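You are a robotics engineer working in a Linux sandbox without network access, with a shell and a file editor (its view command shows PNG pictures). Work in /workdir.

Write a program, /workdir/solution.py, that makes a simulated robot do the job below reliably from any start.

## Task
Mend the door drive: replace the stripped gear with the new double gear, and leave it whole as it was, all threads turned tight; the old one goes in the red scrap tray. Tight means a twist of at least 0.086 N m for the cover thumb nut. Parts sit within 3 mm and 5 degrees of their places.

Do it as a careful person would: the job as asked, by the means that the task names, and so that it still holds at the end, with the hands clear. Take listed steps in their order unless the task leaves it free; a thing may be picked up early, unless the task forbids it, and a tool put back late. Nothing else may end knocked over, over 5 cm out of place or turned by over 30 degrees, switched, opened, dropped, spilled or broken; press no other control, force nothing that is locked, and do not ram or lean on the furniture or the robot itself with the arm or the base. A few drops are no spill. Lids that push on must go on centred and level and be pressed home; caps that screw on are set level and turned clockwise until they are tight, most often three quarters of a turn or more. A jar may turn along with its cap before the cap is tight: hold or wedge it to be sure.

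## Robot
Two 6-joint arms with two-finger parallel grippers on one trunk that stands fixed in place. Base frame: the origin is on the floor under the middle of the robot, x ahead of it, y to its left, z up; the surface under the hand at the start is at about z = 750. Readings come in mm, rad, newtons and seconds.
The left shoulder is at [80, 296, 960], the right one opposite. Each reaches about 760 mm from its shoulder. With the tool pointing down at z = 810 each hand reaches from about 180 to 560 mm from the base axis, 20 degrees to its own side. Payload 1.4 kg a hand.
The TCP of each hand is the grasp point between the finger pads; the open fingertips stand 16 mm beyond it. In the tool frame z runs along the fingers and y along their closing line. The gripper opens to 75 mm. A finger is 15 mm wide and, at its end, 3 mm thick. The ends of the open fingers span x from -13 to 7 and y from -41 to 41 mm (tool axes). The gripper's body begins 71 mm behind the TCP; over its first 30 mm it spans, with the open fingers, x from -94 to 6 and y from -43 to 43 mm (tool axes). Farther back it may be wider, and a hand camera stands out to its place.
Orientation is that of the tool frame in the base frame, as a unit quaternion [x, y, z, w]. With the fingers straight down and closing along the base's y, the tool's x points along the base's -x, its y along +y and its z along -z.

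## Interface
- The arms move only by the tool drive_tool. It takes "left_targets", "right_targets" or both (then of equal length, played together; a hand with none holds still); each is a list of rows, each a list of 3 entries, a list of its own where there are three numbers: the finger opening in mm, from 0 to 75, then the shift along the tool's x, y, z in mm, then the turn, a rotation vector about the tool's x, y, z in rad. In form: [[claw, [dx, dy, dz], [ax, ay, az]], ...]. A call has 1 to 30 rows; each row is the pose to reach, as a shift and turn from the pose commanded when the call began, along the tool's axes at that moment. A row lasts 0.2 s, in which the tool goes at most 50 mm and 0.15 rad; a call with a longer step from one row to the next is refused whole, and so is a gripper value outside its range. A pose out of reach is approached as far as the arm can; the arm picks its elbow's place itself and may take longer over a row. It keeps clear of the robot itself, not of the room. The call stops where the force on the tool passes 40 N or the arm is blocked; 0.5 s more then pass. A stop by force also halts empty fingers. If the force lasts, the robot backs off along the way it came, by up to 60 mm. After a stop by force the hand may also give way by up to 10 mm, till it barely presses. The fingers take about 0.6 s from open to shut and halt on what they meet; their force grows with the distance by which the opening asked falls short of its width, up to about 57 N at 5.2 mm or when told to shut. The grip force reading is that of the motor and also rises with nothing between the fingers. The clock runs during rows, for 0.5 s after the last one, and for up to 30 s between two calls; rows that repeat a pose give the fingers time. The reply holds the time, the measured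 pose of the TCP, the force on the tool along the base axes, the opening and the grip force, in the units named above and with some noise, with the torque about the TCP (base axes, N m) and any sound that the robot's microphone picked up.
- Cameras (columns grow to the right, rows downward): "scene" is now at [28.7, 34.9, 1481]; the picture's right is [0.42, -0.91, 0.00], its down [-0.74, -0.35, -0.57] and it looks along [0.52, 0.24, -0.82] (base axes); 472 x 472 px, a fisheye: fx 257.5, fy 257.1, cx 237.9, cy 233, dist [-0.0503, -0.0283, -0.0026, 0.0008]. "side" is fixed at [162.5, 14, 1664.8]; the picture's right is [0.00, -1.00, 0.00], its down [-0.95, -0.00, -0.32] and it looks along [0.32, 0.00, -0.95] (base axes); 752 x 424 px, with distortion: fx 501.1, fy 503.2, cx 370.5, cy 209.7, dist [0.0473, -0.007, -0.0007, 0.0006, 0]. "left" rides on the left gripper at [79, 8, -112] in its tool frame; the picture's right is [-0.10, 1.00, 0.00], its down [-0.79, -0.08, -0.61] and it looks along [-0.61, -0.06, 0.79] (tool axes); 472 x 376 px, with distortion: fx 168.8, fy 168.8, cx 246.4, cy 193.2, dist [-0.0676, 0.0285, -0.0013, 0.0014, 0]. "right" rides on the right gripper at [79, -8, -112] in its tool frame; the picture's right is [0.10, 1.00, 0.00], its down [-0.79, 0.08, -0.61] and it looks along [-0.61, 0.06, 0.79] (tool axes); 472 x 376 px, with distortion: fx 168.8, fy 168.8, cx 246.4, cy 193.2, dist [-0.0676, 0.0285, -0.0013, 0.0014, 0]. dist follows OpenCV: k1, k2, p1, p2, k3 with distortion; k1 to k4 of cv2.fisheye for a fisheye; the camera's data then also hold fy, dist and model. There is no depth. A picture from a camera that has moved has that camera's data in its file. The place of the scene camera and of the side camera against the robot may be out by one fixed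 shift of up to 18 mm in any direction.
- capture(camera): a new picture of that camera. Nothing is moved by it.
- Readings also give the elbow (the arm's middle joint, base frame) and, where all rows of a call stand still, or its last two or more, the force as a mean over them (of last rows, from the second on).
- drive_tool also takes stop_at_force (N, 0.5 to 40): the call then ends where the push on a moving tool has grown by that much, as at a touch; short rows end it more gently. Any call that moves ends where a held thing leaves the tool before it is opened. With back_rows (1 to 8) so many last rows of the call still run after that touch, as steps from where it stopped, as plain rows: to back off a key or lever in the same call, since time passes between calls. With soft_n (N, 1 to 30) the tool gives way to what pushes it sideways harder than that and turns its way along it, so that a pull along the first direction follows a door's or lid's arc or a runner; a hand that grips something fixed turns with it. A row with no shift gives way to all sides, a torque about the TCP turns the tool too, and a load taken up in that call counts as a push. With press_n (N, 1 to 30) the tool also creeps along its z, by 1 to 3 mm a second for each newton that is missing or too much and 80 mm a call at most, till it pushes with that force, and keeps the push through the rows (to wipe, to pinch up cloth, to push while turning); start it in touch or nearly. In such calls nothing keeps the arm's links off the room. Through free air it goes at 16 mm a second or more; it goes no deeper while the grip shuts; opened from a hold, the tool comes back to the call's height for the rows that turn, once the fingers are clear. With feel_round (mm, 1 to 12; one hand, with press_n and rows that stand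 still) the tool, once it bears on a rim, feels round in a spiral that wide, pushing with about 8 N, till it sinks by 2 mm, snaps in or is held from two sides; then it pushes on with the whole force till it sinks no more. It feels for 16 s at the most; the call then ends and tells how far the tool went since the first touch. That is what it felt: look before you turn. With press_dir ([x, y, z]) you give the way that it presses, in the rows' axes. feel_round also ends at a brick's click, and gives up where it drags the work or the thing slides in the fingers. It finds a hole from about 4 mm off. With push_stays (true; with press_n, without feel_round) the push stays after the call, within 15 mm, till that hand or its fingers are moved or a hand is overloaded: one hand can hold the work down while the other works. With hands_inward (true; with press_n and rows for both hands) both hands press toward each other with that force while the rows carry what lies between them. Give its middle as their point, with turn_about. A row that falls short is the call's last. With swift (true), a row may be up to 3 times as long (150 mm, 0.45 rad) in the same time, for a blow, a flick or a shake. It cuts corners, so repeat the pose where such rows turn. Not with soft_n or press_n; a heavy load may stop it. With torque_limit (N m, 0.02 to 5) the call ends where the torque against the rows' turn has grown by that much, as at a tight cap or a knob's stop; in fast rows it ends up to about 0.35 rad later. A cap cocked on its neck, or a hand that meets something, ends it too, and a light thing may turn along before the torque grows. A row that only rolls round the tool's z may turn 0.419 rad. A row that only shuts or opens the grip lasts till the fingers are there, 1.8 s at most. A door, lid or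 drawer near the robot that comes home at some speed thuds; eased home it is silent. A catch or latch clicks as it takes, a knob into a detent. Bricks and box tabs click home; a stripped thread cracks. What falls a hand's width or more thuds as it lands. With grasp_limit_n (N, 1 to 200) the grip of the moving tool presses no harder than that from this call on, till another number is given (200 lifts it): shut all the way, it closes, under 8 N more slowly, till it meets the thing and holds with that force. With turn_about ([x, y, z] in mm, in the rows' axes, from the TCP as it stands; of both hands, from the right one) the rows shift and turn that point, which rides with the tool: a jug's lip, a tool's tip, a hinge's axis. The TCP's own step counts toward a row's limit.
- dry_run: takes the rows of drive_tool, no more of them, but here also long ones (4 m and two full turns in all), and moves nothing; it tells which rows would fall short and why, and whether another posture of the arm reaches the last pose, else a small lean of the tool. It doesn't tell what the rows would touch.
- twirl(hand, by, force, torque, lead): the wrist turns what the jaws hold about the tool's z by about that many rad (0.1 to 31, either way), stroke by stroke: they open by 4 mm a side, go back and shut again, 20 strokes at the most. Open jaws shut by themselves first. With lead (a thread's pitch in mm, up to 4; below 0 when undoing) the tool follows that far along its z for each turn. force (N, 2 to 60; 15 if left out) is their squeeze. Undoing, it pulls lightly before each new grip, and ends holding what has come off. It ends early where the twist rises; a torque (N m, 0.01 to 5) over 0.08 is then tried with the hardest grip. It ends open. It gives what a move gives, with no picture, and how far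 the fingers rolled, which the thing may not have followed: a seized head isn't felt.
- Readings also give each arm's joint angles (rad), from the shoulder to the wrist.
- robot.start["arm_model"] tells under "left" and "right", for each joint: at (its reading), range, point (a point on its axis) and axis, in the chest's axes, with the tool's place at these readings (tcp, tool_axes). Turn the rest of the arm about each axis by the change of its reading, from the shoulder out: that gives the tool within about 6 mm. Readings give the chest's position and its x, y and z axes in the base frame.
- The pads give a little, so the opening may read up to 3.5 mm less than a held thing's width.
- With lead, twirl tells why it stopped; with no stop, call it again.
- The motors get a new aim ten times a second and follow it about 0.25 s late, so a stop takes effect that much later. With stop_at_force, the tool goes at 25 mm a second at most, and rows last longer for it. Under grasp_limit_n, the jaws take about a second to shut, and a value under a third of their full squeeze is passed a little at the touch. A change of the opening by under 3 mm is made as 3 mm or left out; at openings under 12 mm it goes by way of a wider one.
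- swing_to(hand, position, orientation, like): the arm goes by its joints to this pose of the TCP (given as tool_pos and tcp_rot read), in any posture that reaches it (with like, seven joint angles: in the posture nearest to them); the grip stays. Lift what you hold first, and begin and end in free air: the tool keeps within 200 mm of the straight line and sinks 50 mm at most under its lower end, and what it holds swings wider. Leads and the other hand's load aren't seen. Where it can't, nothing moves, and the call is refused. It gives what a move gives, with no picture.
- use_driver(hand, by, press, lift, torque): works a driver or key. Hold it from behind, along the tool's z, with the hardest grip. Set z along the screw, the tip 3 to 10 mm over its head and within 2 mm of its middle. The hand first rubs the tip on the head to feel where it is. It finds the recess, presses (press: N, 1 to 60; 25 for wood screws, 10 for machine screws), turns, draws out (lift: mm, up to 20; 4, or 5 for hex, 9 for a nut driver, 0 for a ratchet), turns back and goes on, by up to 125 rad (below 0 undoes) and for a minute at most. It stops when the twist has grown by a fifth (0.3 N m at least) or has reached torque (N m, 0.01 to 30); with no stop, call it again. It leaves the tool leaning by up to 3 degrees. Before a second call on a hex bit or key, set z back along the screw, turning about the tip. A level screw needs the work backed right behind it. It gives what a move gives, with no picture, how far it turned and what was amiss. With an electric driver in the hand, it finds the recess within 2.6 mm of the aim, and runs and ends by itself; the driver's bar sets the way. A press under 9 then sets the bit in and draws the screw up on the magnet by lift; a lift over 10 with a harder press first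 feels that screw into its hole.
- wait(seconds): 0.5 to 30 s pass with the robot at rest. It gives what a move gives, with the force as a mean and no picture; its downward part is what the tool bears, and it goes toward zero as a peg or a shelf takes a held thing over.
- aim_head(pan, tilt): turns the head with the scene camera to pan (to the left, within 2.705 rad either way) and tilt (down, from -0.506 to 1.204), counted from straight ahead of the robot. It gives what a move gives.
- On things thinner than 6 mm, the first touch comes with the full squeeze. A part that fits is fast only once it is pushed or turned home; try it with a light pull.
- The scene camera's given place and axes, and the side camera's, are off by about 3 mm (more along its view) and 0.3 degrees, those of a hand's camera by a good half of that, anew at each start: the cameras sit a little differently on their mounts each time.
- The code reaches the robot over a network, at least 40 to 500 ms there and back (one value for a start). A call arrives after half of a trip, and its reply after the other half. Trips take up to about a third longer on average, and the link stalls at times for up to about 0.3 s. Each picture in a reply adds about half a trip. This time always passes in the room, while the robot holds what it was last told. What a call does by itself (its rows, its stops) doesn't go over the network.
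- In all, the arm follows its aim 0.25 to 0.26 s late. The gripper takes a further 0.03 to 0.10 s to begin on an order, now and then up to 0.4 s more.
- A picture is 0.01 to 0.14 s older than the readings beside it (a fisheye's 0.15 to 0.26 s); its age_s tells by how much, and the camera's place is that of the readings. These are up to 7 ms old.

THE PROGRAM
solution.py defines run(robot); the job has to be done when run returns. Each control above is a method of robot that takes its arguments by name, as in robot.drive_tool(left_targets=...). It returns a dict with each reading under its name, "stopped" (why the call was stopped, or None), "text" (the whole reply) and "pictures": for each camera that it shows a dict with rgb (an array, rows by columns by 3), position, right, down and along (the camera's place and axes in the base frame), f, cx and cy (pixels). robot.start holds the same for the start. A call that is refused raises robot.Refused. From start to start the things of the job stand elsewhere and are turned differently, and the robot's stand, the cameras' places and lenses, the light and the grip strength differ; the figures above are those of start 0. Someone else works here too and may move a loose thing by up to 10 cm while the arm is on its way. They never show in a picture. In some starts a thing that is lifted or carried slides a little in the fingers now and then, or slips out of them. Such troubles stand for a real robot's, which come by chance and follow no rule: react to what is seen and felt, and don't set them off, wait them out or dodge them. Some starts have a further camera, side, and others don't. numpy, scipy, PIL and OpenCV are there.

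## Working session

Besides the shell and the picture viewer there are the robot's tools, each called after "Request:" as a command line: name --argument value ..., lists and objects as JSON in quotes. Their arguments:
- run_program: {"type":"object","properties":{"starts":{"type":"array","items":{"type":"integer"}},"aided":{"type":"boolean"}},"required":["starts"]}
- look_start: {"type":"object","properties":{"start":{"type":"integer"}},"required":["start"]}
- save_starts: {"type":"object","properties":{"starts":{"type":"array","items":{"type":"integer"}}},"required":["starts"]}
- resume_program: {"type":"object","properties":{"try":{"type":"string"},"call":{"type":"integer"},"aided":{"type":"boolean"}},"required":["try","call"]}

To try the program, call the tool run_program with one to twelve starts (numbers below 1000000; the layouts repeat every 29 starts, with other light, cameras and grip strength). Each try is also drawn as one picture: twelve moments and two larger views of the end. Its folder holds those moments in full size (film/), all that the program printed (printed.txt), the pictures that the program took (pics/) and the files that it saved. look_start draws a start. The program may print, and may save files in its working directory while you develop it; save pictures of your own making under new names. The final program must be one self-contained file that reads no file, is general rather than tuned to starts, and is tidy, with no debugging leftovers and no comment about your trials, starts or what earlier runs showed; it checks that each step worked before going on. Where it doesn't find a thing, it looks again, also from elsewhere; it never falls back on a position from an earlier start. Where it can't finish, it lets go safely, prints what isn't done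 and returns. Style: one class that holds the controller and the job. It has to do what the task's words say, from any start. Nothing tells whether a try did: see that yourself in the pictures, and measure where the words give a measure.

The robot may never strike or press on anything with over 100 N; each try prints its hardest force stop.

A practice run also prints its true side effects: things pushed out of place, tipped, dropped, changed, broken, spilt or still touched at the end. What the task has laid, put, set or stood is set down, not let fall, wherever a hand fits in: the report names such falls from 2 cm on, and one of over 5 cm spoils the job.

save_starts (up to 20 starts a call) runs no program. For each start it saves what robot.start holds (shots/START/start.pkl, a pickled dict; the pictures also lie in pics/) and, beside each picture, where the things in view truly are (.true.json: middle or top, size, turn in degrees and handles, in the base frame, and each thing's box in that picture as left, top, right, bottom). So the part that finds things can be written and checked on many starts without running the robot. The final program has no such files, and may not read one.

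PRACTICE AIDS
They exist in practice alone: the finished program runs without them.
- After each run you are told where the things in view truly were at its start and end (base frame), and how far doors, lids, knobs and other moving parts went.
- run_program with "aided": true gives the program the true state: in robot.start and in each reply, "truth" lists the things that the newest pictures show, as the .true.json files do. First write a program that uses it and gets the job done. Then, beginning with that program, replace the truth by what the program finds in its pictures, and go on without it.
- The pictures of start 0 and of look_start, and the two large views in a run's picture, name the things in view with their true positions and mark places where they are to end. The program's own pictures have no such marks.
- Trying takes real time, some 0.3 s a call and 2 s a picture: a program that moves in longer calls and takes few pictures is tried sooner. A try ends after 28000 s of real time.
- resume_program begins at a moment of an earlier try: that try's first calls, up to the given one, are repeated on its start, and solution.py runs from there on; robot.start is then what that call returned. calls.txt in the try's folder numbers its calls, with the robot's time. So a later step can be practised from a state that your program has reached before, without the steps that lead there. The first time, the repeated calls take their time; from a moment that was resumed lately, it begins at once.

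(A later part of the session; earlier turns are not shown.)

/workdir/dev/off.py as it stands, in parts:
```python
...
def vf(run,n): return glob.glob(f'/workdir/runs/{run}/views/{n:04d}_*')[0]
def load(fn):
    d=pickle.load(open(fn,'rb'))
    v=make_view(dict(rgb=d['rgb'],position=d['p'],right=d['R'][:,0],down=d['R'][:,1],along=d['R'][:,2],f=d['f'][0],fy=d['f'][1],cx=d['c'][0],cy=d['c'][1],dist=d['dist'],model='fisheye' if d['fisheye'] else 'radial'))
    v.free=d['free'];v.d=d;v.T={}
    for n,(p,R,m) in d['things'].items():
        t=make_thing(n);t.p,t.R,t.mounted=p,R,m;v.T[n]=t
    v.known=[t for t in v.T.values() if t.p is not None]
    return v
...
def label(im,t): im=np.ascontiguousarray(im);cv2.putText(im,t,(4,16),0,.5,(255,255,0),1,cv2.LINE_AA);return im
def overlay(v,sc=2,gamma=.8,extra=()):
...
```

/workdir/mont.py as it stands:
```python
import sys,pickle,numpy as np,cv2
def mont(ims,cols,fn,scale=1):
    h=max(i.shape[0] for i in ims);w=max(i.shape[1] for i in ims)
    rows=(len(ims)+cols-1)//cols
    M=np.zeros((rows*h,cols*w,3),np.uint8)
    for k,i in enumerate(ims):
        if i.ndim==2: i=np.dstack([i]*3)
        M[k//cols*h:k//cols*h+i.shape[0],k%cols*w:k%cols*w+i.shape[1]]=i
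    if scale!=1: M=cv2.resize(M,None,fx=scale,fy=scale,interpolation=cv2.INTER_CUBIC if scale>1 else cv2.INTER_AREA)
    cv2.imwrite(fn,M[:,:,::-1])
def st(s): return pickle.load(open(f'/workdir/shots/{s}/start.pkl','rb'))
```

Request:
run_program --starts '[0,1,3,5,9,10,13,16,18,22,26,28]' --aided true

```text
start 0: the program ran to its end; ended at 335 s after 185 calls; force stops 0; side effects: none; picture: runs/014_start0/film.png
truly, at the start (base frame, mm): double gear middle [339.0, 255.0, 770.0], turned -95.0 degrees; drive cover middle [442.0, 74.0, 808.0], turned -45.0 degrees; cover thumb nut middle [442.0, 74.0, 831.0], turned -45.0 degrees; red scrap tray top [610.0, -48.0, 762.0], turned -45.0 degrees; drive board middle [421.0, 53.0, 754.0], turned -45.0 degrees; door drive middle [442.0, 74.0, 796.0], turned -45.0 degrees; drive leaflet middle [615.0, 219.0, 886.0], turned -45.0 degrees; polish tin lid middle [350.0, 499.0, 766.0], turned -45.0 degrees; polish tin middle [350.0, 499.0, 759.0], turned -45.0 degrees; tester switch middle [221.0, 510.0, 777.0], slid to 0.0 (shut 0.0, open 12.0); lamp tester middle [222.0, 534.0, 764.0], turned -45.0 degrees; battery lid middle [200.0, 545.0, 773.0], turned to -0.0 degrees (shut 0.0, open 115.0); scrap tray middle [610.0, -48.0, 767.0], turned -45.0 degrees
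truly, at the end (base frame, mm): double gear middle [339.0, 255.0, 770.0], turned -95.0 degrees; output gear middle [255.0, 275.0, 767.0], turned -32.0 degrees; drive cover middle [371.0, -6.0, 775.0], turned -44.0 degrees; cover thumb nut middle [339.0, 169.0, 764.0], turned -153.0 degrees; stripped gear middle [288.0, 107.0, 770.0], turned -45.0 degrees; red scrap tray top [609.0, -48.0, 762.0], turned -45.0 degrees; tester switch middle [221.0, 510.0, 777.0], slid to 0.0 (shut 0.0, open 12.0); polish tin lid middle [350.0, 499.0, 766.0], turned -45.0 degrees; lamp tester middle [222.0, 534.0, 764.0], turned -45.0 degrees; battery lid middle [200.0, 545.0, 773.0], turned to -0.0 degrees (shut 0.0, open 115.0); polish tin middle [350.0, 499.0, 759.0], turned -45.0 degrees; model bonnet middle [103.0, 605.0, 754.0], turned -45.0 degrees; turntable plate middle [353.0, 686.0, 780.0], turned to 0.0 degrees (shut 0.0, open 360.0); turntable middle [344.0, 677.0, 763.0], turned -45.0 degrees; rechargeable cell middle [172.0, 712.0, 757.0], turned -45.0 degrees; bit case lid middle [514.0, 604.0, 768.0], turned to -0.0 degrees (shut 0.0, open 125.0)
truly, parts that move: tester switch slides from 0 (shut) to 12 (open) mm: 0 at the start, 0 to 0 on the way, 0 at the end; battery lid turns from 0 (shut) to 115 (open) degrees: -0 at the start, -0 to -0 on the way, -0 at the end; turntable key slides from 0 (shut) to 2 (open) mm: -0 at the start, -0 to -0 on the way, -0 at the end; turntable plate turns from 0 (shut) to 360 (open) degrees: 0 at the start, 0 to 0 on the way, 0 at the end; bit case lid turns from 0 (shut) to 125 (open) degrees: -0 at the start, -0 to -0 on the way, -0 at the end; tweezer leg turns from 0 (shut) to 2 (open) degrees: -0 at the start, -0 to -0 on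 the way, -0 at the end
Done: find the drive.
Done: take off the nut.
Done: take off the cover.
Done: take out the output gear.
Done: take out the stripped gear.
Stopped: the new gear could not be gripped.
Not done: fit the new gear; fit the output gear; fit the cover; screw the nut tight; put the stripped gear in the tray.

start 1: the program ran to its end; ended at 529 s after 321 calls; force stops 0; side effects: none; picture: runs/014_start1/film.png
truly, at the start (base frame, mm): double gear middle [273.0, 297.0, 770.0], turned -85.0 degrees; drive cover middle [371.0, 74.0, 808.0], turned -45.0 degrees; cover thumb nut middle [371.0, 74.0, 831.0], turned -45.0 degrees; red scrap tray top [539.0, -48.0, 762.0], turned -45.0 degrees; drive leaflet middle [544.0, 219.0, 886.0], turned -45.0 degrees; door drive middle [371.0, 74.0, 796.0], turned -45.0 degrees; drive board middle [350.0, 53.0, 754.0], turned -45.0 degrees; scrap tray middle [539.0, -48.0, 767.0], turned -45.0 degrees; polish tin lid middle [279.0, 499.0, 766.0], turned -45.0 degrees; polish tin middle [279.0, 499.0, 759.0], turned -45.0 degrees; console screw bag middle [487.0, 469.0, 755.0]; craft mat middle [636.0, 283.0, 751.0], turned -45.0 degrees; lamp tester middle [152.0, 533.0, 764.0], turned -45.0 degrees; battery lid middle [130.0, 545.0, 773.0], turned to -0.0 degrees (shut 0.0, open 115.0); tweezer leg middle [478.0, 567.0, 756.0], turned to -0.0 degrees (shut 0.0, open 2.0); screwdriver middle [547.0, 489.0, 762.0], turned -6.0 degrees
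truly, at the end (base frame, mm): double gear middle [353.0, 93.0, 806.0], turned -84.0 degrees; output gear middle [371.0, 74.0, 810.0], turned -46.0 degrees; drive cover middle [302.0, -4.0, 775.0], turned -44.0 degrees; cover thumb nut middle [260.0, 169.0, 764.0], turned -152.0 degrees; stripped gear middle [218.0, 92.0, 770.0], turned -44.0 degrees; red scrap tray top [539.0, -48.0, 762.0], turned -45.0 degrees; polish tin lid middle [279.0, 499.0, 766.0], turned -45.0 degrees; lamp tester middle [152.0, 533.0, 764.0], turned -45.0 degrees; battery lid middle [130.0, 545.0, 773.0], turned to -0.0 degrees (shut 0.0, open 115.0); drive leaflet middle [544.0, 219.0, 886.0], turned -45.0 degrees; turntable plate middle [283.0, 686.0, 780.0], turned to 0.0 degrees (shut 0.0, open 360.0); model bonnet middle [33.0, 605.0, 754.0], turned -45.0 degrees; bit case lid middle [444.0, 604.0, 768.0], turned to -0.0 degrees (shut 0.0, open 125.0); door drive middle [371.0, 75.0, 796.0], turned -45.0 degrees; turntable middle [274.0, 677.0, 763.0], turned -45.0 degrees; tweezer leg middle [478.0, 567.0, 756.0], turned to -0.0 degrees (shut 0.0, open 2.0)
truly, parts that move: battery lid turns from 0 (shut) to 115 (open) degrees: -0 at the start, -0 to -0 on the way, -0 at the end; tweezer leg turns from 0 (shut) to 2 (open) degrees: -0 at the start, -0 to -0 on the way, -0 at the end; turntable plate turns from 0 (shut) to 360 (open) degrees: 0 at the start, 0 to 0 on the way, 0 at the end; bit case lid turns from 0 (shut) to 125 (open) degrees: -0 at the start, -0 to -0 on the way, -0 at the end
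Done: find the drive.
Done: take off the nut.
Done: take off the cover.
Done: take out the output gear.
Done: take out the stripped gear.
Done: fit the new gear.
Done: fit the output gear.
Stopped: the cover could not be gripped.
Not done: fit the cover; screw the nut tight; put the stripped gear in the tray.

start 3: the program ran to its end; ended at 488 s after 326 calls; force stops 0; side effects: none; picture: runs/014_start3/film.png
truly, at the start (base frame, mm): double gear middle [433.0, 180.0, 770.0], turned -63.0 degrees; drive cover middle [465.0, 40.0, 808.0], turned -90.0 degrees; cover thumb nut middle [465.0, 40.0, 831.0], turned -90.0 degrees; red scrap tray top [497.0, -165.0, 762.0], turned -90.0 degrees; door drive middle [465.0, 40.0, 796.0], turned -90.0 degrees; drive board middle [435.0, 40.0, 754.0], turned -90.0 degrees; scrap tray middle [497.0, -165.0, 767.0], turned -90.0 degrees; drive leaflet middle [690.0, 20.0, 886.0], turned -90.0 degrees
truly, at the end (base frame, mm): double gear middle [428.0, 174.0, 770.0], turned -57.0 degrees; output gear middle [518.0, 244.0, 767.0], turned -85.0 degrees; drive cover middle [357.0, 32.0, 775.0], turned -90.0 degrees; cover thumb nut middle [499.0, 180.0, 764.0], turned -64.0 degrees; stripped gear middle [357.0, 152.0, 770.0], turned -89.0 degrees; red scrap tray top [497.0, -165.0, 762.0], turned -90.0 degrees; scrap tray middle [497.0, -165.0, 767.0], turned -90.0 degrees; drive board middle [435.0, 40.0, 754.0], turned -90.0 degrees; door drive middle [466.0, 40.0, 796.0], turned -90.0 degrees
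truly, parts that move: tester switch slides from 0 (shut) to 12 (open) mm: 0 at the start, 0 to 0 on the way, 0 at the end; battery lid turns from 0 (shut) to 115 (open) degrees: -0 at the start, -0 to -0 on the way, -0 at the end; tweezer leg turns from 0 (shut) to 2 (open) degrees: -0 at the start, -0 to -0 on the way, -0 at the end
Done: find the drive.
Done: take off the nut.
Done: take off the cover.
Done: take out the output gear.
Done: take out the stripped gear.
Stopped: the new gear could not be gripped.
Not done: fit the new gear; fit the output gear; fit the cover; screw the nut tight; put the stripped gear in the tray.

start 5: the program ran to its end; ended at 511 s after 332 calls; force stops 0; side effects: none; picture: runs/014_start5/film.png
truly, at the start (base frame, mm): double gear middle [347.0, 190.0, 770.0], turned -123.0 degrees; drive cover middle [477.0, 39.0, 808.0], turned -45.0 degrees; cover thumb nut middle [477.0, 39.0, 831.0], turned -45.0 degrees; red scrap tray top [645.0, -83.0, 762.0], turned -45.0 degrees; door drive middle [477.0, 39.0, 796.0], turned -45.0 degrees; drive board middle [456.0, 18.0, 754.0], turned -45.0 degrees; drive leaflet middle [650.0, 184.0, 886.0], turned -45.0 degrees; tester switch middle [256.0, 474.0, 777.0], slid to 0.0 (shut 0.0, open 12.0); polish tin lid middle [385.0, 463.0, 766.0], turned -45.0 degrees; polish tin middle [385.0, 463.0, 759.0], turned -45.0 degrees; lamp tester middle [257.0, 498.0, 764.0], turned -45.0 degrees; battery lid middle [236.0, 510.0, 773.0], turned to -0.0 degrees (shut 0.0, open 115.0)
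truly, at the end (base frame, mm): double gear middle [460.0, 57.0, 806.0], turned -116.0 degrees; output gear middle [477.0, 39.0, 810.0], turned -34.0 degrees; drive cover middle [407.0, -42.0, 775.0], turned -45.0 degrees; cover thumb nut middle [366.0, 140.0, 764.0], turned -153.0 degrees; stripped gear middle [241.0, 111.0, 770.0], turned -45.0 degrees; red scrap tray top [645.0, -83.0, 762.0], turned -45.0 degrees; tester switch middle [256.0, 474.0, 777.0], slid to 0.0 (shut 0.0, open 12.0); battery lid middle [236.0, 510.0, 773.0], turned to -0.0 degrees (shut 0.0, open 115.0); lamp tester middle [257.0, 498.0, 764.0], turned -45.0 degrees; polish tin lid middle [385.0, 463.0, 766.0], turned -45.0 degrees; polish tin middle [385.0, 463.0, 759.0], turned -45.0 degrees; model bonnet middle [138.0, 570.0, 754.0], turned -45.0 degrees; turntable plate middle [389.0, 651.0, 780.0], turned to 0.0 degrees (shut 0.0, open 360.0); model roof panel middle [82.0, 646.0, 758.0], turned -45.0 degrees; lid middle [183.0, 701.0, 792.0], turned -45.0 degrees; turntable middle [379.0, 642.0, 763.0], turned -45.0 degrees
truly, parts that move: tester switch slides from 0 (shut) to 12 (open) mm: 0 at the start, 0 to 0 on the way, 0 at the end; battery lid turns from 0 (shut) to 115 (open) degrees: -0 at the start, -0 to -0 on the way, -0 at the end; turntable key slides from 0 (shut) to 2 (open) mm: -0 at the start, -0 to -0 on the way, -0 at the end; turntable plate turns from 0 (shut) to 360 (open) degrees: 0 at the start, 0 to 0 on the way, 0 at the end; tweezer leg turns from 0 (shut) to 2 (open) degrees: -0 at the start, -0 to -0 on the way, -0 at the end
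Done: find the drive.
Done: take off the nut.
Done: take off the cover.
Done: take out the output gear.
Done: take out the stripped gear.
Done: fit the new gear.
Done: fit the output gear.
Stopped: the cover could not be gripped.
Not done: fit the cover; screw the nut tight; put the stripped gear in the tray.

start 9: the program ran to its end; ended at 535 s after 373 calls; force stops 0; side effects: none; picture: runs/014_start9/film.png
truly, at the start (base frame, mm): double gear middle [348.0, 51.0, 770.0], turned 151.0 degrees; drive cover middle [442.0, 74.0, 808.0], turned -45.0 degrees; cover thumb nut middle [442.0, 74.0, 831.0], turned -45.0 degrees; red scrap tray top [610.0, -48.0, 762.0], turned -45.0 degrees; drive board middle [421.0, 53.0, 754.0], turned -45.0 degrees; door drive middle [442.0, 74.0, 796.0], turned -45.0 degrees; scrap tray middle [610.0, -48.0, 767.0], turned -45.0 degrees; drive leaflet middle [615.0, 219.0, 886.0], turned -45.0 degrees
truly, at the end (base frame, mm): double gear middle [424.0, 92.0, 806.0], turned 162.0 degrees; output gear middle [442.0, 75.0, 810.0], turned -43.0 degrees; drive cover middle [414.0, -45.0, 775.0], turned -45.0 degrees; cover thumb nut middle [330.0, 168.0, 764.0], turned -151.0 degrees; stripped gear middle [286.0, 108.0, 770.0], turned -45.0 degrees; red scrap tray top [610.0, -48.0, 762.0], turned -45.0 degrees; tester switch middle [221.0, 510.0, 777.0], slid to 0.0 (shut 0.0, open 12.0); lamp tester middle [222.0, 534.0, 764.0], turned -45.0 degrees; battery lid middle [200.0, 545.0, 773.0], turned to -0.0 degrees (shut 0.0, open 115.0); polish tin lid middle [350.0, 499.0, 766.0], turned -45.0 degrees; polish tin middle [350.0, 499.0, 759.0], turned -45.0 degrees; model bonnet middle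 [103.0, 605.0, 754.0], turned -45.0 degrees; turntable plate middle [353.0, 686.0, 780.0], turned to 0.0 degrees (shut 0.0, open 360.0); turntable middle [344.0, 677.0, 763.0], turned -45.0 degrees; console screw bag middle [558.0, 469.0, 755.0]; rechargeable cell middle [172.0, 712.0, 757.0], turned -45.0 degrees
truly, parts that move: tester switch slides from 0 (shut) to 12 (open) mm: 0 at the start, 0 to 0 on the way, 0 at the end; battery lid turns from 0 (shut) to 115 (open) degrees: -0 at the start, -0 to -0 on the way, -0 at the end; turntable key slides from 0 (shut) to 2 (open) mm: -0 at the start, -0 to -0 on the way, -0 at the end; turntable plate turns from 0 (shut) to 360 (open) degrees: 0 at the start, 0 to 0 on the way, 0 at the end
Done: find the drive.
Done: take off the nut.
Done: take off the cover.
Done: take out the output gear.
Done: take out the stripped gear.
Done: fit the new gear.
Done: fit the output gear.
Stopped: the cover could not be gripped.
Not done: fit the cover; screw the nut tight; put the stripped gear in the tray.

start 10: the program ran to its end; ended at 579 s after 364 calls; force stops 0; side effects: none; picture: runs/014_start10/film.png
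truly, at the start (base frame, mm): double gear middle [330.0, -10.0, 770.0], turned 168.0 degrees; drive cover middle [407.0, 39.0, 808.0], turned -45.0 degrees; cover thumb nut middle [407.0, 39.0, 831.0], turned -45.0 degrees; red scrap tray top [574.0, -83.0, 762.0], turned -45.0 degrees; door drive middle [407.0, 39.0, 796.0], turned -45.0 degrees; drive board middle [385.0, 18.0, 754.0], turned -45.0 degrees; drive leaflet middle [580.0, 184.0, 886.0], turned -45.0 degrees; scrap tray middle [574.0, -83.0, 767.0], turned -45.0 degrees; polish tin lid middle [314.0, 463.0, 766.0], turned -45.0 degrees; polish tin middle [314.0, 463.0, 759.0], turned -45.0 degrees; tester switch middle [186.0, 474.0, 777.0], slid to 0.0 (shut 0.0, open 12.0); console screw bag middle [522.0, 433.0, 755.0]; lamp tester middle [187.0, 498.0, 764.0], turned -45.0 degrees; battery lid middle [165.0, 510.0, 773.0], turned to -0.0 degrees (shut 0.0, open 115.0); craft mat middle [672.0, 248.0, 751.0], turned -45.0 degrees
truly, at the end (base frame, mm): double gear middle [389.0, 56.0, 806.0], turned 170.0 degrees; drive cover middle [407.0, 38.0, 808.0], turned -45.0 degrees; cover thumb nut middle [302.0, 129.0, 764.0], turned -153.0 degrees; stripped gear middle [251.0, 57.0, 770.0], turned -45.0 degrees; red scrap tray top [574.0, -83.0, 762.0], turned -45.0 degrees; tester switch middle [186.0, 474.0, 777.0], slid to 0.0 (shut 0.0, open 12.0); polish tin lid middle [314.0, 463.0, 766.0], turned -45.0 degrees; polish tin middle [314.0, 463.0, 759.0], turned -45.0 degrees; lamp tester middle [187.0, 498.0, 764.0], turned -45.0 degrees; battery lid middle [165.0, 510.0, 773.0], turned to -0.0 degrees (shut 0.0, open 115.0); turntable key middle [268.0, 600.0, 767.0], slid to -0.0 (shut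 0.0, open 2.0); model bonnet middle [68.0, 570.0, 754.0], turned -45.0 degrees; turntable plate middle [318.0, 651.0, 780.0], turned to 0.0 degrees (shut 0.0, open 360.0); turntable middle [309.0, 641.0, 763.0], turned -45.0 degrees; console screw bag middle [522.0, 433.0, 755.0]; rechargeable cell middle [151.0, 662.0, 757.0], turned -45.0 degrees
truly, parts that move: tester switch slides from 0 (shut) to 12 (open) mm: 0 at the start, 0 to 0 on the way, 0 at the end; battery lid turns from 0 (shut) to 115 (open) degrees: -0 at the start, -0 to -0 on the way, -0 at the end; turntable key slides from 0 (shut) to 2 (open) mm: -0 at the start, -0 to -0 on the way, -0 at the end; turntable plate turns from 0 (shut) to 360 (open) degrees: 0 at the start, 0 to 0 on the way, 0 at the end; bit case lid turns from 0 (shut) to 125 (open) degrees: -0 at the start, -0 to -0 on the way, -0 at the end
Done: find the drive.
Done: take off the nut.
Done: take off the cover.
Done: take out the output gear.
Done: take out the stripped gear.
Done: fit the new gear.
Done: fit the output gear.
Done: fit the cover.
Stopped: the left hand can't get at the nut.
Not done: screw the nut tight; put the stripped gear in the tray.

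start 13: the program ran to its end; ended at 358 s after 182 calls; force stops 0; side effects: none; picture: runs/014_start13/film.png
truly, at the start (base frame, mm): double gear middle [418.0, 132.0, 770.0], turned 45.0 degrees; drive cover middle [442.0, 4.0, 808.0], turned -45.0 degrees; cover thumb nut middle [442.0, 4.0, 831.0], turned -45.0 degrees; red scrap tray top [610.0, -119.0, 762.0], turned -45.0 degrees; door drive middle [442.0, 4.0, 796.0], turned -45.0 degrees; drive board middle [421.0, -18.0, 754.0], turned -45.0 degrees; drive leaflet middle [615.0, 148.0, 886.0], turned -45.0 degrees; polish tin lid middle [350.0, 428.0, 766.0], turned -45.0 degrees; polish tin middle [350.0, 428.0, 759.0], turned -45.0 degrees; tester switch middle [221.0, 439.0, 777.0], slid to 0.0 (shut 0.0, open 12.0); lamp tester middle [222.0, 463.0, 764.0], turned -45.0 degrees; battery lid middle [201.0, 474.0, 773.0], turned to -0.0 degrees (shut 0.0, open 115.0); scrap tray middle [610.0, -119.0, 767.0], turned -45.0 degrees
truly, at the end (base frame, mm): double gear middle [418.0, 132.0, 770.0], turned 45.0 degrees; output gear middle [328.0, 173.0, 767.0], turned -44.0 degrees; drive cover middle [371.0, -75.0, 775.0], turned -45.0 degrees; cover thumb nut middle [328.0, 90.0, 764.0], turned -152.0 degrees; stripped gear middle [282.0, 23.0, 770.0], turned -44.0 degrees; red scrap tray top [609.0, -119.0, 762.0], turned -45.0 degrees; tester switch middle [221.0, 439.0, 777.0], slid to 0.0 (shut 0.0, open 12.0); battery lid middle [201.0, 474.0, 773.0], turned to -0.0 degrees (shut 0.0, open 115.0); lamp tester middle [222.0, 463.0, 764.0], turned -45.0 degrees; polish tin lid middle [350.0, 428.0, 766.0], turned -45.0 degrees; model bonnet middle [103.0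, 535.0, 754.0], turned -45.0 degrees; turntable plate middle [354.0, 615.0, 780.0], turned to 0.0 degrees (shut 0.0, open 360.0); rechargeable cell middle [186.0, 627.0, 757.0], turned -45.0 degrees; turntable middle [344.0, 606.0, 763.0], turned -45.0 degrees; rechargeable cell middle [172.0, 641.0, 757.0], turned -45.0 degrees; lid middle [148.0, 665.0, 792.0], turned -45.0 degrees
truly, parts that move: tester switch slides from 0 (shut) to 12 (open) mm: 0 at the start, 0 to 0 on the way, 0 at the end; battery lid turns from 0 (shut) to 115 (open) degrees: -0 at the start, -0 to -0 on the way, -0 at the end; turntable key slides from 0 (shut) to 2 (open) mm: -0 at the start, -0 to -0 on the way, -0 at the end; turntable plate turns from 0 (shut) to 360 (open) degrees: 0 at the start, 0 to 0 on the way, 0 at the end; bit case lid turns from 0 (shut) to 125 (open) degrees: -0 at the start, -0 to -0 on the way, -0 at the end
Done: find the drive.
Done: take off the nut.
Done: take off the cover.
Done: take out the output gear.
Done: take out the stripped gear.
Stopped: the left hand can't get at the new gear.
Not done: fit the new gear; fit the output gear; fit the cover; screw the nut tight; put the stripped gear in the tray.

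start 16: the program ran to its end; ended at 400 s after 208 calls; force stops 0; side effects: none; picture: runs/014_start16/film.png
truly, at the start (base frame, mm): double gear middle [602.0, 88.0, 770.0], turned -123.0 degrees; drive cover middle [515.0, 90.0, 808.0], turned -90.0 degrees; cover thumb nut middle [515.0, 90.0, 831.0], turned -90.0 degrees; red scrap tray top [547.0, -115.0, 762.0], turned -90.0 degrees; drive board middle [485.0, 90.0, 754.0], turned -90.0 degrees; door drive middle [515.0, 90.0, 796.0], turned -90.0 degrees; scrap tray middle [547.0, -115.0, 767.0], turned -90.0 degrees
truly, at the end (base frame, mm): double gear middle [530.0, 287.0, 770.0], turned -148.0 degrees; output gear middle [571.0, 225.0, 767.0], turned -85.0 degrees; drive cover middle [405.0, 87.0, 775.0], turned -88.0 degrees; cover thumb nut middle [501.0, 230.0, 764.0], turned -83.0 degrees; stripped gear middle [433.0, -32.0, 770.0], turned -90.0 degrees; red scrap tray top [547.0, -115.0, 762.0], turned -90.0 degrees; drive board middle [485.0, 90.0, 754.0], turned -90.0 degrees; door drive middle [516.0, 90.0, 796.0], turned -90.0 degrees
truly, parts that move: tester switch slides from 0 (shut) to 12 (open) mm: 0 at the start, 0 to 0 on the way, 0 at the end; battery lid turns from 0 (shut) to 115 (open) degrees: -0 at the start, -0 to -0 on the way, -0 at the end; tweezer leg turns from 0 (shut) to 2 (open) degrees: -0 at the start, -0 to -0 on the way, -0 at the end; turntable key slides from 0 (shut) to 2 (open) mm: -0 at the start, -0 to -0 on the way, -0 at the end
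Done: find the drive.
Done: take off the nut.
Done: take off the cover.
Done: take out the output gear.
Done: take out the stripped gear.
Stopped: the left hand can't get at the new gear.
Not done: fit the new gear; fit the output gear; fit the cover; screw the nut tight; put the stripped gear in the tray.

start 18: the program ran to its end; ended at 828 s after 536 calls; force stops 0; side effects: none; picture: runs/014_start18/film.png
truly, at the start (base frame, mm): double gear middle [542.0, 173.0, 770.0], turned 164.0 degrees; drive cover middle [477.0, 110.0, 808.0], turned -45.0 degrees; cover thumb nut middle [477.0, 110.0, 831.0], turned -45.0 degrees; red scrap tray top [645.0, -13.0, 762.0], turned -45.0 degrees; door drive middle [477.0, 110.0, 796.0], turned -45.0 degrees; drive board middle [456.0, 88.0, 754.0], turned -45.0 degrees; tester switch middle [257.0, 545.0, 777.0], slid to 0.0 (shut 0.0, open 12.0); polish tin lid middle [385.0, 534.0, 766.0], turned -45.0 degrees; drive leaflet middle [650.0, 254.0, 886.0], turned -45.0 degrees; polish tin middle [385.0, 534.0, 759.0], turned -45.0 degrees; lamp tester middle [258.0, 569.0, 764.0], turned -45.0 degrees; battery lid middle [236.0, 580.0, 773.0], turned to -0.0 degrees (shut 0.0, open 115.0)
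truly, at the end (base frame, mm): double gear middle [457.0, 127.0, 806.0], turned 168.0 degrees; output gear middle [475.0, 109.0, 810.0], turned -46.0 degrees; drive cover middle [407.0, 31.0, 775.0], turned -45.0 degrees; cover thumb nut middle [373.0, 184.0, 767.0], turned 128.0 degrees; stripped gear middle [322.0, 140.0, 770.0], turned -44.0 degrees; red scrap tray top [645.0, -13.0, 762.0], turned -45.0 degrees; battery lid middle [236.0, 580.0, 773.0], turned to -0.0 degrees (shut 0.0, open 115.0); lamp tester middle [258.0, 569.0, 764.0], turned -45.0 degrees; polish tin lid middle [385.0, 534.0, 766.0], turned -45.0 degrees; model bonnet middle [139.0, 641.0, 754.0], turned -45.0 degrees; door drive middle [475.0, 110.0, 796.0], turned -45.0 degrees; rechargeable cell middle [222.0, 733.0, 757.0], turned -45.0 degrees; drive board middle [456.0, 88.0, 754.0], turned -45.0 degrees; model roof panel middle [82.0, 717.0, 758.0], turned -45.0 degrees; turntable plate middle [389.0, 721.0, 780.0], turned to 0.0 degrees (shut 0.0, open 360.0); rechargeable cell middle [208.0, 747.0, 757.0], turned -45.0 degrees
truly, parts that move: tester switch slides from 0 (shut) to 12 (open) mm: 0 at the start, 0 to 0 on the way, 0 at the end; battery lid turns from 0 (shut) to 115 (open) degrees: -0 at the start, -0 to -0 on the way, -0 at the end; turntable key slides from 0 (shut) to 2 (open) mm: -0 at the start, -0 to -0 on the way, -0 at the end; turntable plate turns from 0 (shut) to 360 (open) degrees: 0 at the start, 0 to 0 on the way, 0 at the end; tweezer leg turns from 0 (shut) to 2 (open) degrees: -0 at the start, -0 to -0 on the way, -0 at the end
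Done: find the drive.
Done: take off the nut.
Done: take off the cover.
Done: take out the output gear.
Done: take out the stripped gear.
Done: fit the new gear.
Done: fit the output gear.
Stopped: the cover could not be gripped.
Not done: fit the cover; screw the nut tight; put the stripped gear in the tray.

start 22: the program ran to its end; ended at 416 s after 202 calls; force stops 0; side effects: none; picture: runs/014_start22/film.png
truly, at the start (base frame, mm): double gear middle [431.0, 218.0, 770.0], turned 25.0 degrees; drive cover middle [415.0, -10.0, 808.0], turned -90.0 degrees; cover thumb nut middle [415.0, -10.0, 831.0], turned -90.0 degrees; red scrap tray top [447.0, -215.0, 762.0], turned -90.0 degrees; door drive middle [415.0, -10.0, 796.0], turned -90.0 degrees; drive board middle [385.0, -10.0, 754.0], turned -90.0 degrees; scrap tray middle [447.0, -215.0, 767.0], turned -90.0 degrees; drive leaflet middle [640.0, -30.0, 886.0], turned -90.0 degrees
truly, at the end (base frame, mm): double gear middle [431.0, 218.0, 770.0], turned 25.0 degrees; output gear middle [466.0, 134.0, 767.0], turned -90.0 degrees; drive cover middle [307.0, -16.0, 775.0], turned -89.0 degrees; cover thumb nut middle [402.0, 134.0, 764.0], turned 126.0 degrees; stripped gear middle [317.0, 112.0, 770.0], turned -90.0 degrees; red scrap tray top [447.0, -215.0, 762.0], turned -90.0 degrees; scrap tray middle [447.0, -215.0, 767.0], turned -90.0 degrees; tester switch middle [567.0, 454.0, 777.0], slid to 0.0 (shut 0.0, open 12.0); battery lid middle [577.0, 493.0, 773.0], turned to -0.0 degrees (shut 0.0, open 115.0); lamp tester middle [584.0, 470.0, 764.0], turned -90.0 degrees; drive board middle [385.0, -10.0, 754.0], turned -90.0 degrees
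truly, parts that move: tester switch slides from 0 (shut) to 12 (open) mm: 0 at the start, 0 to 0 on the way, 0 at the end; battery lid turns from 0 (shut) to 115 (open) degrees: -0 at the start, -0 to -0 on the way, -0 at the end; bit case lid turns from 0 (shut) to 125 (open) degrees: -0 at the start, -0 to -0 on the way, -0 at the end
Done: find the drive.
Done: take off the nut.
Done: take off the cover.
Done: take out the output gear.
Done: take out the stripped gear.
Stopped: the new gear could not be gripped.
Not done: fit the new gear; fit the output gear; fit the cover; screw the nut tight; put the stripped gear in the tray.

start 26: the program ran to its end; ended at 260 s after 122 calls; force stops 0; side effects: none; picture: runs/014_start26/film.png
truly, at the start (base frame, mm): double gear middle [439.0, 58.0, 770.0], turned -178.0 degrees; drive cover middle [515.0, 90.0, 808.0], turned -90.0 degrees; cover thumb nut middle [515.0, 90.0, 831.0], turned -90.0 degrees; red scrap tray top [547.0, -115.0, 762.0], turned -90.0 degrees; drive board middle [485.0, 90.0, 754.0], turned -90.0 degrees; door drive middle [515.0, 90.0, 796.0], turned -90.0 degrees; scrap tray middle [547.0, -115.0, 767.0], turned -90.0 degrees
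truly, at the end (base frame, mm): double gear middle [439.0, 58.0, 770.0], turned -178.0 degrees; drive cover middle [515.0, 89.0, 808.0], turned -90.0 degrees; cover thumb nut middle [504.0, 113.0, 834.0], turned 21.0 degrees; red scrap tray top [547.0, -115.0, 762.0], turned -90.0 degrees; drive board middle [485.0, 90.0, 754.0], turned -90.0 degrees; door drive middle [515.0, 90.0, 796.0], turned -90.0 degrees
truly, parts that move: tester switch slides from 0 (shut) to 12 (open) mm: 0 at the start, 0 to 0 on the way, 0 at the end
Done: find the drive.
Stopped: the nut could not be gripped.
Not done: take off the nut; take off the cover; take out the output gear; take out the stripped gear; fit the new gear; fit the output gear; fit the cover; screw the nut tight; put the stripped gear in the tray.

start 28: the program ran to its end; ended at 457 s after 303 calls; force stops 1, the hardest at 40 N; side effects: none; picture: runs/014_start28/film.png
truly, at the start (base frame, mm): double gear middle [302.0, 135.0, 770.0], turned -163.0 degrees; drive cover middle [442.0, 74.0, 808.0], turned -45.0 degrees; cover thumb nut middle [442.0, 74.0, 831.0], turned -45.0 degrees; red scrap tray top [610.0, -48.0, 762.0], turned -45.0 degrees; door drive middle [442.0, 74.0, 796.0], turned -45.0 degrees; drive board middle [421.0, 53.0, 754.0], turned -45.0 degrees; drive leaflet middle [615.0, 219.0, 886.0], turned -45.0 degrees; polish tin lid middle [350.0, 499.0, 766.0], turned -45.0 degrees; tester switch middle [221.0, 510.0, 777.0], slid to 0.0 (shut 0.0, open 12.0); polish tin middle [350.0, 499.0, 759.0], turned -45.0 degrees; scrap tray middle [610.0, -48.0, 767.0], turned -45.0 degrees; lamp tester middle [222.0, 533.0, 764.0], turned -45.0 degrees
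truly, at the end (base frame, mm): double gear middle [424.0, 92.0, 806.0], turned -153.0 degrees; output gear middle [442.0, 74.0, 810.0], turned -57.0 degrees; drive cover middle [369.0, -9.0, 775.0], turned -44.0 degrees; cover thumb nut middle [345.0, 183.0, 764.0], turned -153.0 degrees; stripped gear middle [223.0, 136.0, 770.0], turned -46.0 degrees; red scrap tray top [610.0, -48.0, 762.0], turned -45.0 degrees; lamp tester middle [222.0, 533.0, 764.0], turned -45.0 degrees; battery lid middle [201.0, 545.0, 773.0], turned to -0.0 degrees (shut 0.0, open 115.0); polish tin lid middle [350.0, 499.0, 766.0], turned -45.0 degrees; polish tin middle [350.0, 499.0, 759.0], turned -45.0 degrees; model bonnet middle [103.0, 605.0, 754.0], turned -45.0 degrees; turntable plate middle [354.0, 686.0, 780.0], turned to 0.0 degrees (shut 0.0, open 360.0); turntable middle [344.0, 677.0, 763.0], turned -45.0 degrees; rechargeable cell middle [172.0, 712.0, 757.0], turned -45.0 degrees; door drive middle [442.0, 74.0, 796.0], turned -45.0 degrees; lid middle [148.0, 736.0, 792.0], turned -45.0 degrees
truly, parts that move: tester switch slides from 0 (shut) to 12 (open) mm: 0 at the start, 0 to 0 on the way, 0 at the end; battery lid turns from 0 (shut) to 115 (open) degrees: -0 at the start, -0 to -0 on the way, -0 at the end; turntable plate turns from 0 (shut) to 360 (open) degrees: 0 at the start, 0 to 0 on the way, 0 at the end; bit case lid turns from 0 (shut) to 125 (open) degrees: -0 at the start, -0 to -0 on the way, -0 at the end; tweezer leg turns from 0 (shut) to 2 (open) degrees: -0 at the start, -0 to -0 on the way, -0 at the end
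Done: find the drive.
Done: take off the nut.
Done: take off the cover.
Done: take out the output gear.
Done: take out the stripped gear.
Done: fit the new gear.
Done: fit the output gear.
Stopped: the cover could not be gripped.
Not done: fit the cover; screw the nut tight; put the stripped gear in the tray.
```

```bash
cd /workdir; cat > dev/lg.sh <<'E'
#!/bin/bash
# lg.sh run from-pattern [n]
sed -n "/$2/,\$p" /workdir/runs/$1/log.txt | grep -v '^SAVED' | sed -E 's/ +/ /g; s/\[ /[/g; s/ \]/]/g; s/ tilt 0//; s/ \| D .*//; s/ op / o/; s/ surp / s/; s/ sh / /; s/(new|old|output) gear est/\1/; s/ est//' | head -${3:-60} | cut -c1-${4:-170}
E
chmod +x dev/lg.sh; dev/lg.sh 014_start0 '== take off the cover' 75
```

```text
===== take off the cover
103 226s close_in G [-3.6 25.1 98.5] h 0.00 s[-2.5 -1.8 1.1] 0.95 1.00 o75.1 | cover [-0. 28.8 33.] -0.0 true [0. 29.7 33.] 0
105 228s close_in G [-2. 26.2 60.7] h 0.00 s[-0.6 -1.2 -0.6] 1.00 1.00 o75.1 | cover [-0. 29. 33.] -0.0 true [0. 29.7 33.] 0
107 230s close_in G [-0.7 27.6 51.4] h 0.00 s[0.1 0.4 -0.1] 1.00 1.00 o75.1 | cover [-0. 29.1 33.] 0.0 true [0. 29.7 33.] 0
109 233s grasp G [-2.1 28.7 47.2] h -0.00 s[0. 0.4 -0.5] 1.00 1.00 o53.8 | cover [-0. 29.2 33.] -0.0 true [0. 29.7 33.] 0
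111 237s draw_off G [-5. 27. 98.9] h 0.00 s[-2.1 -0.5 0.3] 1.00 1.00 o53.8 | cover [-3.2 27.6 84.7] 0.0 true [-2.8 28.3 84.] 0 tilt 1
 spot True tray [209.4 65.8 -0.] 0.6 true [204.4 61.5 0.] 0
 spot True new [-200.8 85.4 0.] 0.0 true [-200.8 84.9 -0.5] -50
114 241s set_down G [3.4 -83.1 28.2] h -0.00 s[0.5 -3.3 -5.3] 0.75 0.65 o53.8 | cover [5.2 -82.3 13.9] -0.1 true [5.7 -80.6 18.] 0 tilt 1
116 242s set_down G [4.4 -79.5 20.] h 0.00 s[0.6 0.6 -0.1] 0.74 0.58 o53.8 | cover [6.3 -78.8 5.8] 0.3 true [6.4 -77.1 9.] 1 tilt 1
118 244s set_down G [4.7 -80.1 9.7] h 0.00 s[0.3 -0.3 -0.8] 0.76 0.67 o53.8 | cover [6.7 -79.3 -4.5] 0.3 true [6.4 -77.1 0.] 1
121 247s lay_aside G [2.6 -79.6 37.5] h 0.00 s[-0.8 1.3 -0.1] 0.98 0.95 o74.9 | cover [6.7 -79.3 0.] 0.3 true [6.4 -77.1 0.] 1
 spot False cover [6.7 -79.3 0.] 0.3 true [6.4 -77.1 0.] 1
 spot True cover [11.3 -76.2 -0.] 1.1 true [6.4 -77.1 0.] 1
125 257s overlook G [11.8 -80. 133.3] h -0.00 s[0.3 -3.1 -0.6] 0.96 0.92 o74.9 | cover [11.3 -76.2 -0.] 1.1 true [6.4 -77.1 0.] 1
 spot True cover [12.6 -78.3 -0.] 0.5 true [6.4 -77.1 0.] 1
 nut [-140. 24. -0.5] -108 0 | cover [6.4 -77.1 0.] 1 0 | output gear [0. 29.7 43.] 0 0 | old gear [-25.5 29.7 35.5] 0 0 | new gear [-200.8 84.9 -0.5] -50 0 | drive [0. 2
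===== take out the output gear
127 260s close_in G [-2.9 28.4 92.7] h -0.00 s[-0.8 -0.1 0.3] 1.00 1.00 o39.4 | output [0.1 29.9 43.] 0.0 true [0. 29.7 43.] 0
129 262s close_in G [-0.3 29.3 67.1] h 0.00 s[-0. 0.3 -0.4] 1.00 1.00 o32.9 | output [0.1 29.9 43.] 0.0 true [0. 29.7 43.] 0
131 263s close_in G [-0.6 29.4 58.1] h 0.00 s[0.1 0.2 0.1] 1.00 1.00 o32.9 | output [0.1 29.9 43.] 0.0 true [0. 29.7 43.] -1 tilt 2
133 265s grasp G [-0.5 30.3 58.5] h 0.00 s[-0. 0.2 0.] 1.00 1.00 o12.2 | output [0.1 29.9 43.] 0.0 true [0. 29.7 43.] 1 tilt 2
135 268s draw_off G [-1.5 29.6 101.2] h 0.00 s[-1.1 0.6 -0.5] 0.99 0.98 o12.2 | output [-1.1 29.2 85.7] 0.0 true [-1.4 29.7 86.] 1 tilt 1
 spot True tray [210.6 66.1 -0.] -0.1 true [204.4 61.5 0.] 0
 spot True new [-200.6 85. 0.] 0.0 true [-200.8 84.9 -0.5] -50
138 274s set_down G [-203.3 4. 37.] h 0.00 s[5. -6.1 3.4] 0.79 1.00 o12.2 | output [-202.9 4.1 21.5] 0.1 true [-203.6 11.3 21.] 1 tilt 1
140 276s set_down G [-205.9 10.2 23.6] h -0.00 s[0.6 0.7 0.7] 0.84 1.00 o12.2 | output [-205.4 9.8 8.2] -0.1 true [-206.5 17. 6.] 1 tilt 3
142 277s set_down G [-207.4 9.5 18.2] h 0.00 s[0.5 0. 0.2] 0.84 1.00 o12.2 | output [-207.1 9. 2.7] 0.0 true [-207.2 16.3 1.] 1 tilt 3
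144 279s set_down G [-207.3 9.7 18.] h 0.00 s[0. -0.1 0.1] 0.82 1.00 o12.2 | output [-207. 9.2 2.6] 0.0 true [-207.2 16.3 1.] 1 tilt 3
146 280s set_down G [-207.1 10. 17.8] h 0.00 s[0. 0.2 0.1] 0.85 1.00 o12.2 | output [-206.8 9.5 2.4] 0.0 true [-207.2 16.3 1.] 1 tilt 3
149 284s lay_aside G [-209.9 13.1 51.1] h -0.00 s[-1.5 7.6 -1.2] 0.72 0.39 o32.2 | output [-206.8 9.5 0.] 0.0 true [-210. 17.7 0.] 1
 spot True output [-210.3 15.7 0.] 0.0 true [-210. 17.7 0.] 1
 nut [-140. 24. -0.5] -108 0 | cover [6.4 -77.1 0.] 1 0 | output gear [-210. 17.7 0.] 1 0 | old gear [-25.5 29.7 35.5] 0 0 | new gear [-200.8 84.9 -0.5] -50 0 | drive [0.
===== take out the stripped gear
151 288s close_in G [-25.4 29.7 97.1] h -0.00 s[-1. 0.8 0.7] 0.99 1.00 o32.2 | old [-24.9 29.8 36.] 0.0 true [-25.5 29.7 35.5] 0
153 290s close_in G [-25.6 28.5 66.] h -0.00 s[0.2 0.1 0.6] 0.99 1.00 o32.2 | old [-24.9 29.8 36.] 0.0 true [-25.5 29.7 35.5] 0
155 292s close_in G [-26. 28.3 54.2] h -0.00 s[0.4 0.1 -0.4] 0.95 0.94 o32.2 | old [-24.9 29.8 36.] 0.0 true [-25.5 29.7 35.5] 0
157 293s grasp G [-25.9 30. 54.1] h -0.00 s[-0.3 0.5 0.2] 0.97 0.98 o11.3 | old [-24.9 29.8 36.] 0.1 true [-25.5 29.7 36.5] 0
159 296s draw_off G [-27.4 28.8 88.2] h -0.00 s[-0.2 -1.3 -0.8] 0.99 1.00 o11.3 | old [-26.6 28.5 70.2] -0.1 true [-27.6 29. 70.5] 0
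 spot True tray [212.7 65.2 -0.] 1.3 true [204.4 61.5 0.] 0
 spot True new [-200.5 85.1 0.] 0.0 true [-200.8 84.9 -0.5] -50
162 301s set_down G [-133.1 -57.7 38.1] h 0.00 s[1.2 0.1 0.4] 0.90 0.83 o11.3 | old [-132.3 -58. 20.] 0.1 true [-130.8 -57.3 20.5] 0 tilt 1
164 303s set_down G [-134.3 -56.2 23.7] h 0.00 s[0.7 1.3 -0.5] 0.82 0.71 o11.3 | old [-133.6 -56.5 5.6] 0.1 true [-132.2 -55.9 6.5] 0 tilt 1
166 305s set_down G [-134.1 -56.4 17.2] h 0.00 s[0.8 0.5 -0.4] 0.78 0.60 o11.3 | old [-133.4 -56.8 -0.8] 0.1 true [-132.2 -55.9 0.5] 0 tilt 1
169 308s lay_aside G [-135. -58.7 50.4] h -0.00 s[-1.9 -1. 0.4] 0.93 0.88 o32.2 | old [-133.4 -56.8 0.] 0.1 true [-132.2 -55.9 -0.5] 0
 spot True old [-135.7 -56. 0.] 0.1 true [-132.2 -55.9 -0.5] 0
 nut [-140. 24. -0.5] -108 0 | cover [6.4 -77.1 0.] 1 0 | output gear [-210. 17.7 0.] 1 0 | old gear [-132.2 -55.9 -0.5] 0 0 | new gear [-200.8 84.9 -0.5] -50 0 | drive [
===== fit the new gear
171 311s close_in G [-199.5 87.3 43.5] h -0.00 s[2.2 3.7 -1.6] 0.90 0.91 o32.2 | new [-200.4 85. 0.] 0.0 true [-200.8 84.9 -0.5] -50
 spot True new [-130.7 -56.7 -0.] 0.0 true [-200.8 84.9 -0.5] -50
173 315s close_in G [-132.6 -56.4 44.7] h -0.00 s[-0.5 0.8 0.1] 0.94 0.89 o32.2 | new [-130.7 -56.7 -0.] 0.0 true [-200.8 84.9 -0.5] -50
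 spot True new [-202. 83.9 0.] 0.0 true [-200.8 84.9 -0.5] -50
175 318s close_in G [-204.3 84. 43.6] h 0.00 s[0.1 2. -0.4] 0.87 0.85 o32.2 | new [-202. 83.9 0.] 0.0 true [-200.8 84.9 -0.5] -50
 spot True new [-214.9 -128.9 0.] 0.0 true [-200.8 84.9 -0.5] -50
 TEXT 176 left hand out of reach, approached as far as the arm can: row 10 (row 10: the arm would meet the robot's body; short by 15.0 mm and 0.0 rad)
177 321s close_in G [-203.9 -110.4 52.9] h -0.00 s[2.4 2.2 0.2] 0.69 0.71 o32.2 | new [-214.9 -128.9 0.] 0.0 true [-200.8 84.9 -0.5] -50
 spot False new [-214.9 -128.9 0.] 0.0 true [-200.8 84.9 -0.5] -50
 spot True new [-200.6 85. 0.] 0.0 true [-200.8 84.9 -0.5] -50
181 328s overlook G [-199.7 91.5 140.4] h 0.01 s[-2.2 -5.3 -1.8] 0.84 0.88 o32.2 | new [-200.6 85. 0.] 0.0 true [-200.8 84.9 -0.5] -50
 spot True new [-203. 86.7 0.] 0.0 true [-200.8 84.9 -0.5] -50
183 330s close_in G [-194.8 103.2 56.6] h -0.00 s[1.1 0. -0.9] 0.91 0.92 o32.2 | new [-203. 86.7 0.] 0.0 true [-200.8 84.9 -0.5] -50
 spot True new [-215.1 -129. 0.] 0.0 true [-200.8 84.9 -0.5] -50
Traceback (most recent call last):
 File "/workdir/dev/rec.py", line 72, in g
 try: f()
 ~^^
 File "/workdir/dev/job.py", line 1164, in <lambda>
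 ("fit the new gear", lambda: self.put_on(self.new_gear, GEAR_PLACE)),
 ~~~~~~~~~~~^^^^^^^^^^^^^^^^^^^^^^^^^^^
 File "/workdir/dev/job.py", line 991, in put_on
 self.pick(arm, thing)
 ~~~~~~~~~^^^^^^^^^^^^
 File "/workdir/dev/rec.py", line 65, in pick
 def pick(c,arm,thing,*a): c.target=thing.name;return super().pick(arm,thing,*a)
 ~~~~~~~~~~~~^^^^^^^^^^^^^^
```

```bash
cd /workdir/dev; cat > t1.py <<'E'
from off import *
ims=[]
for run,n,ex in (('014_start0',171,['new gear']),('014_start0',183,['new gear']),('014_start0',142,['output gear']),('014_start0',121,['cover']),('014_start0',125,['cover']),('014_start0',169,['old gear'])):
    v=load(vf(run,n));ims.append(label(overlay(v,1.4,.8,ex),f'{run} {n}'))
mont(ims,3,'/workdir/v/a.png')
E
python t1.py
```

```text
(no output)
```

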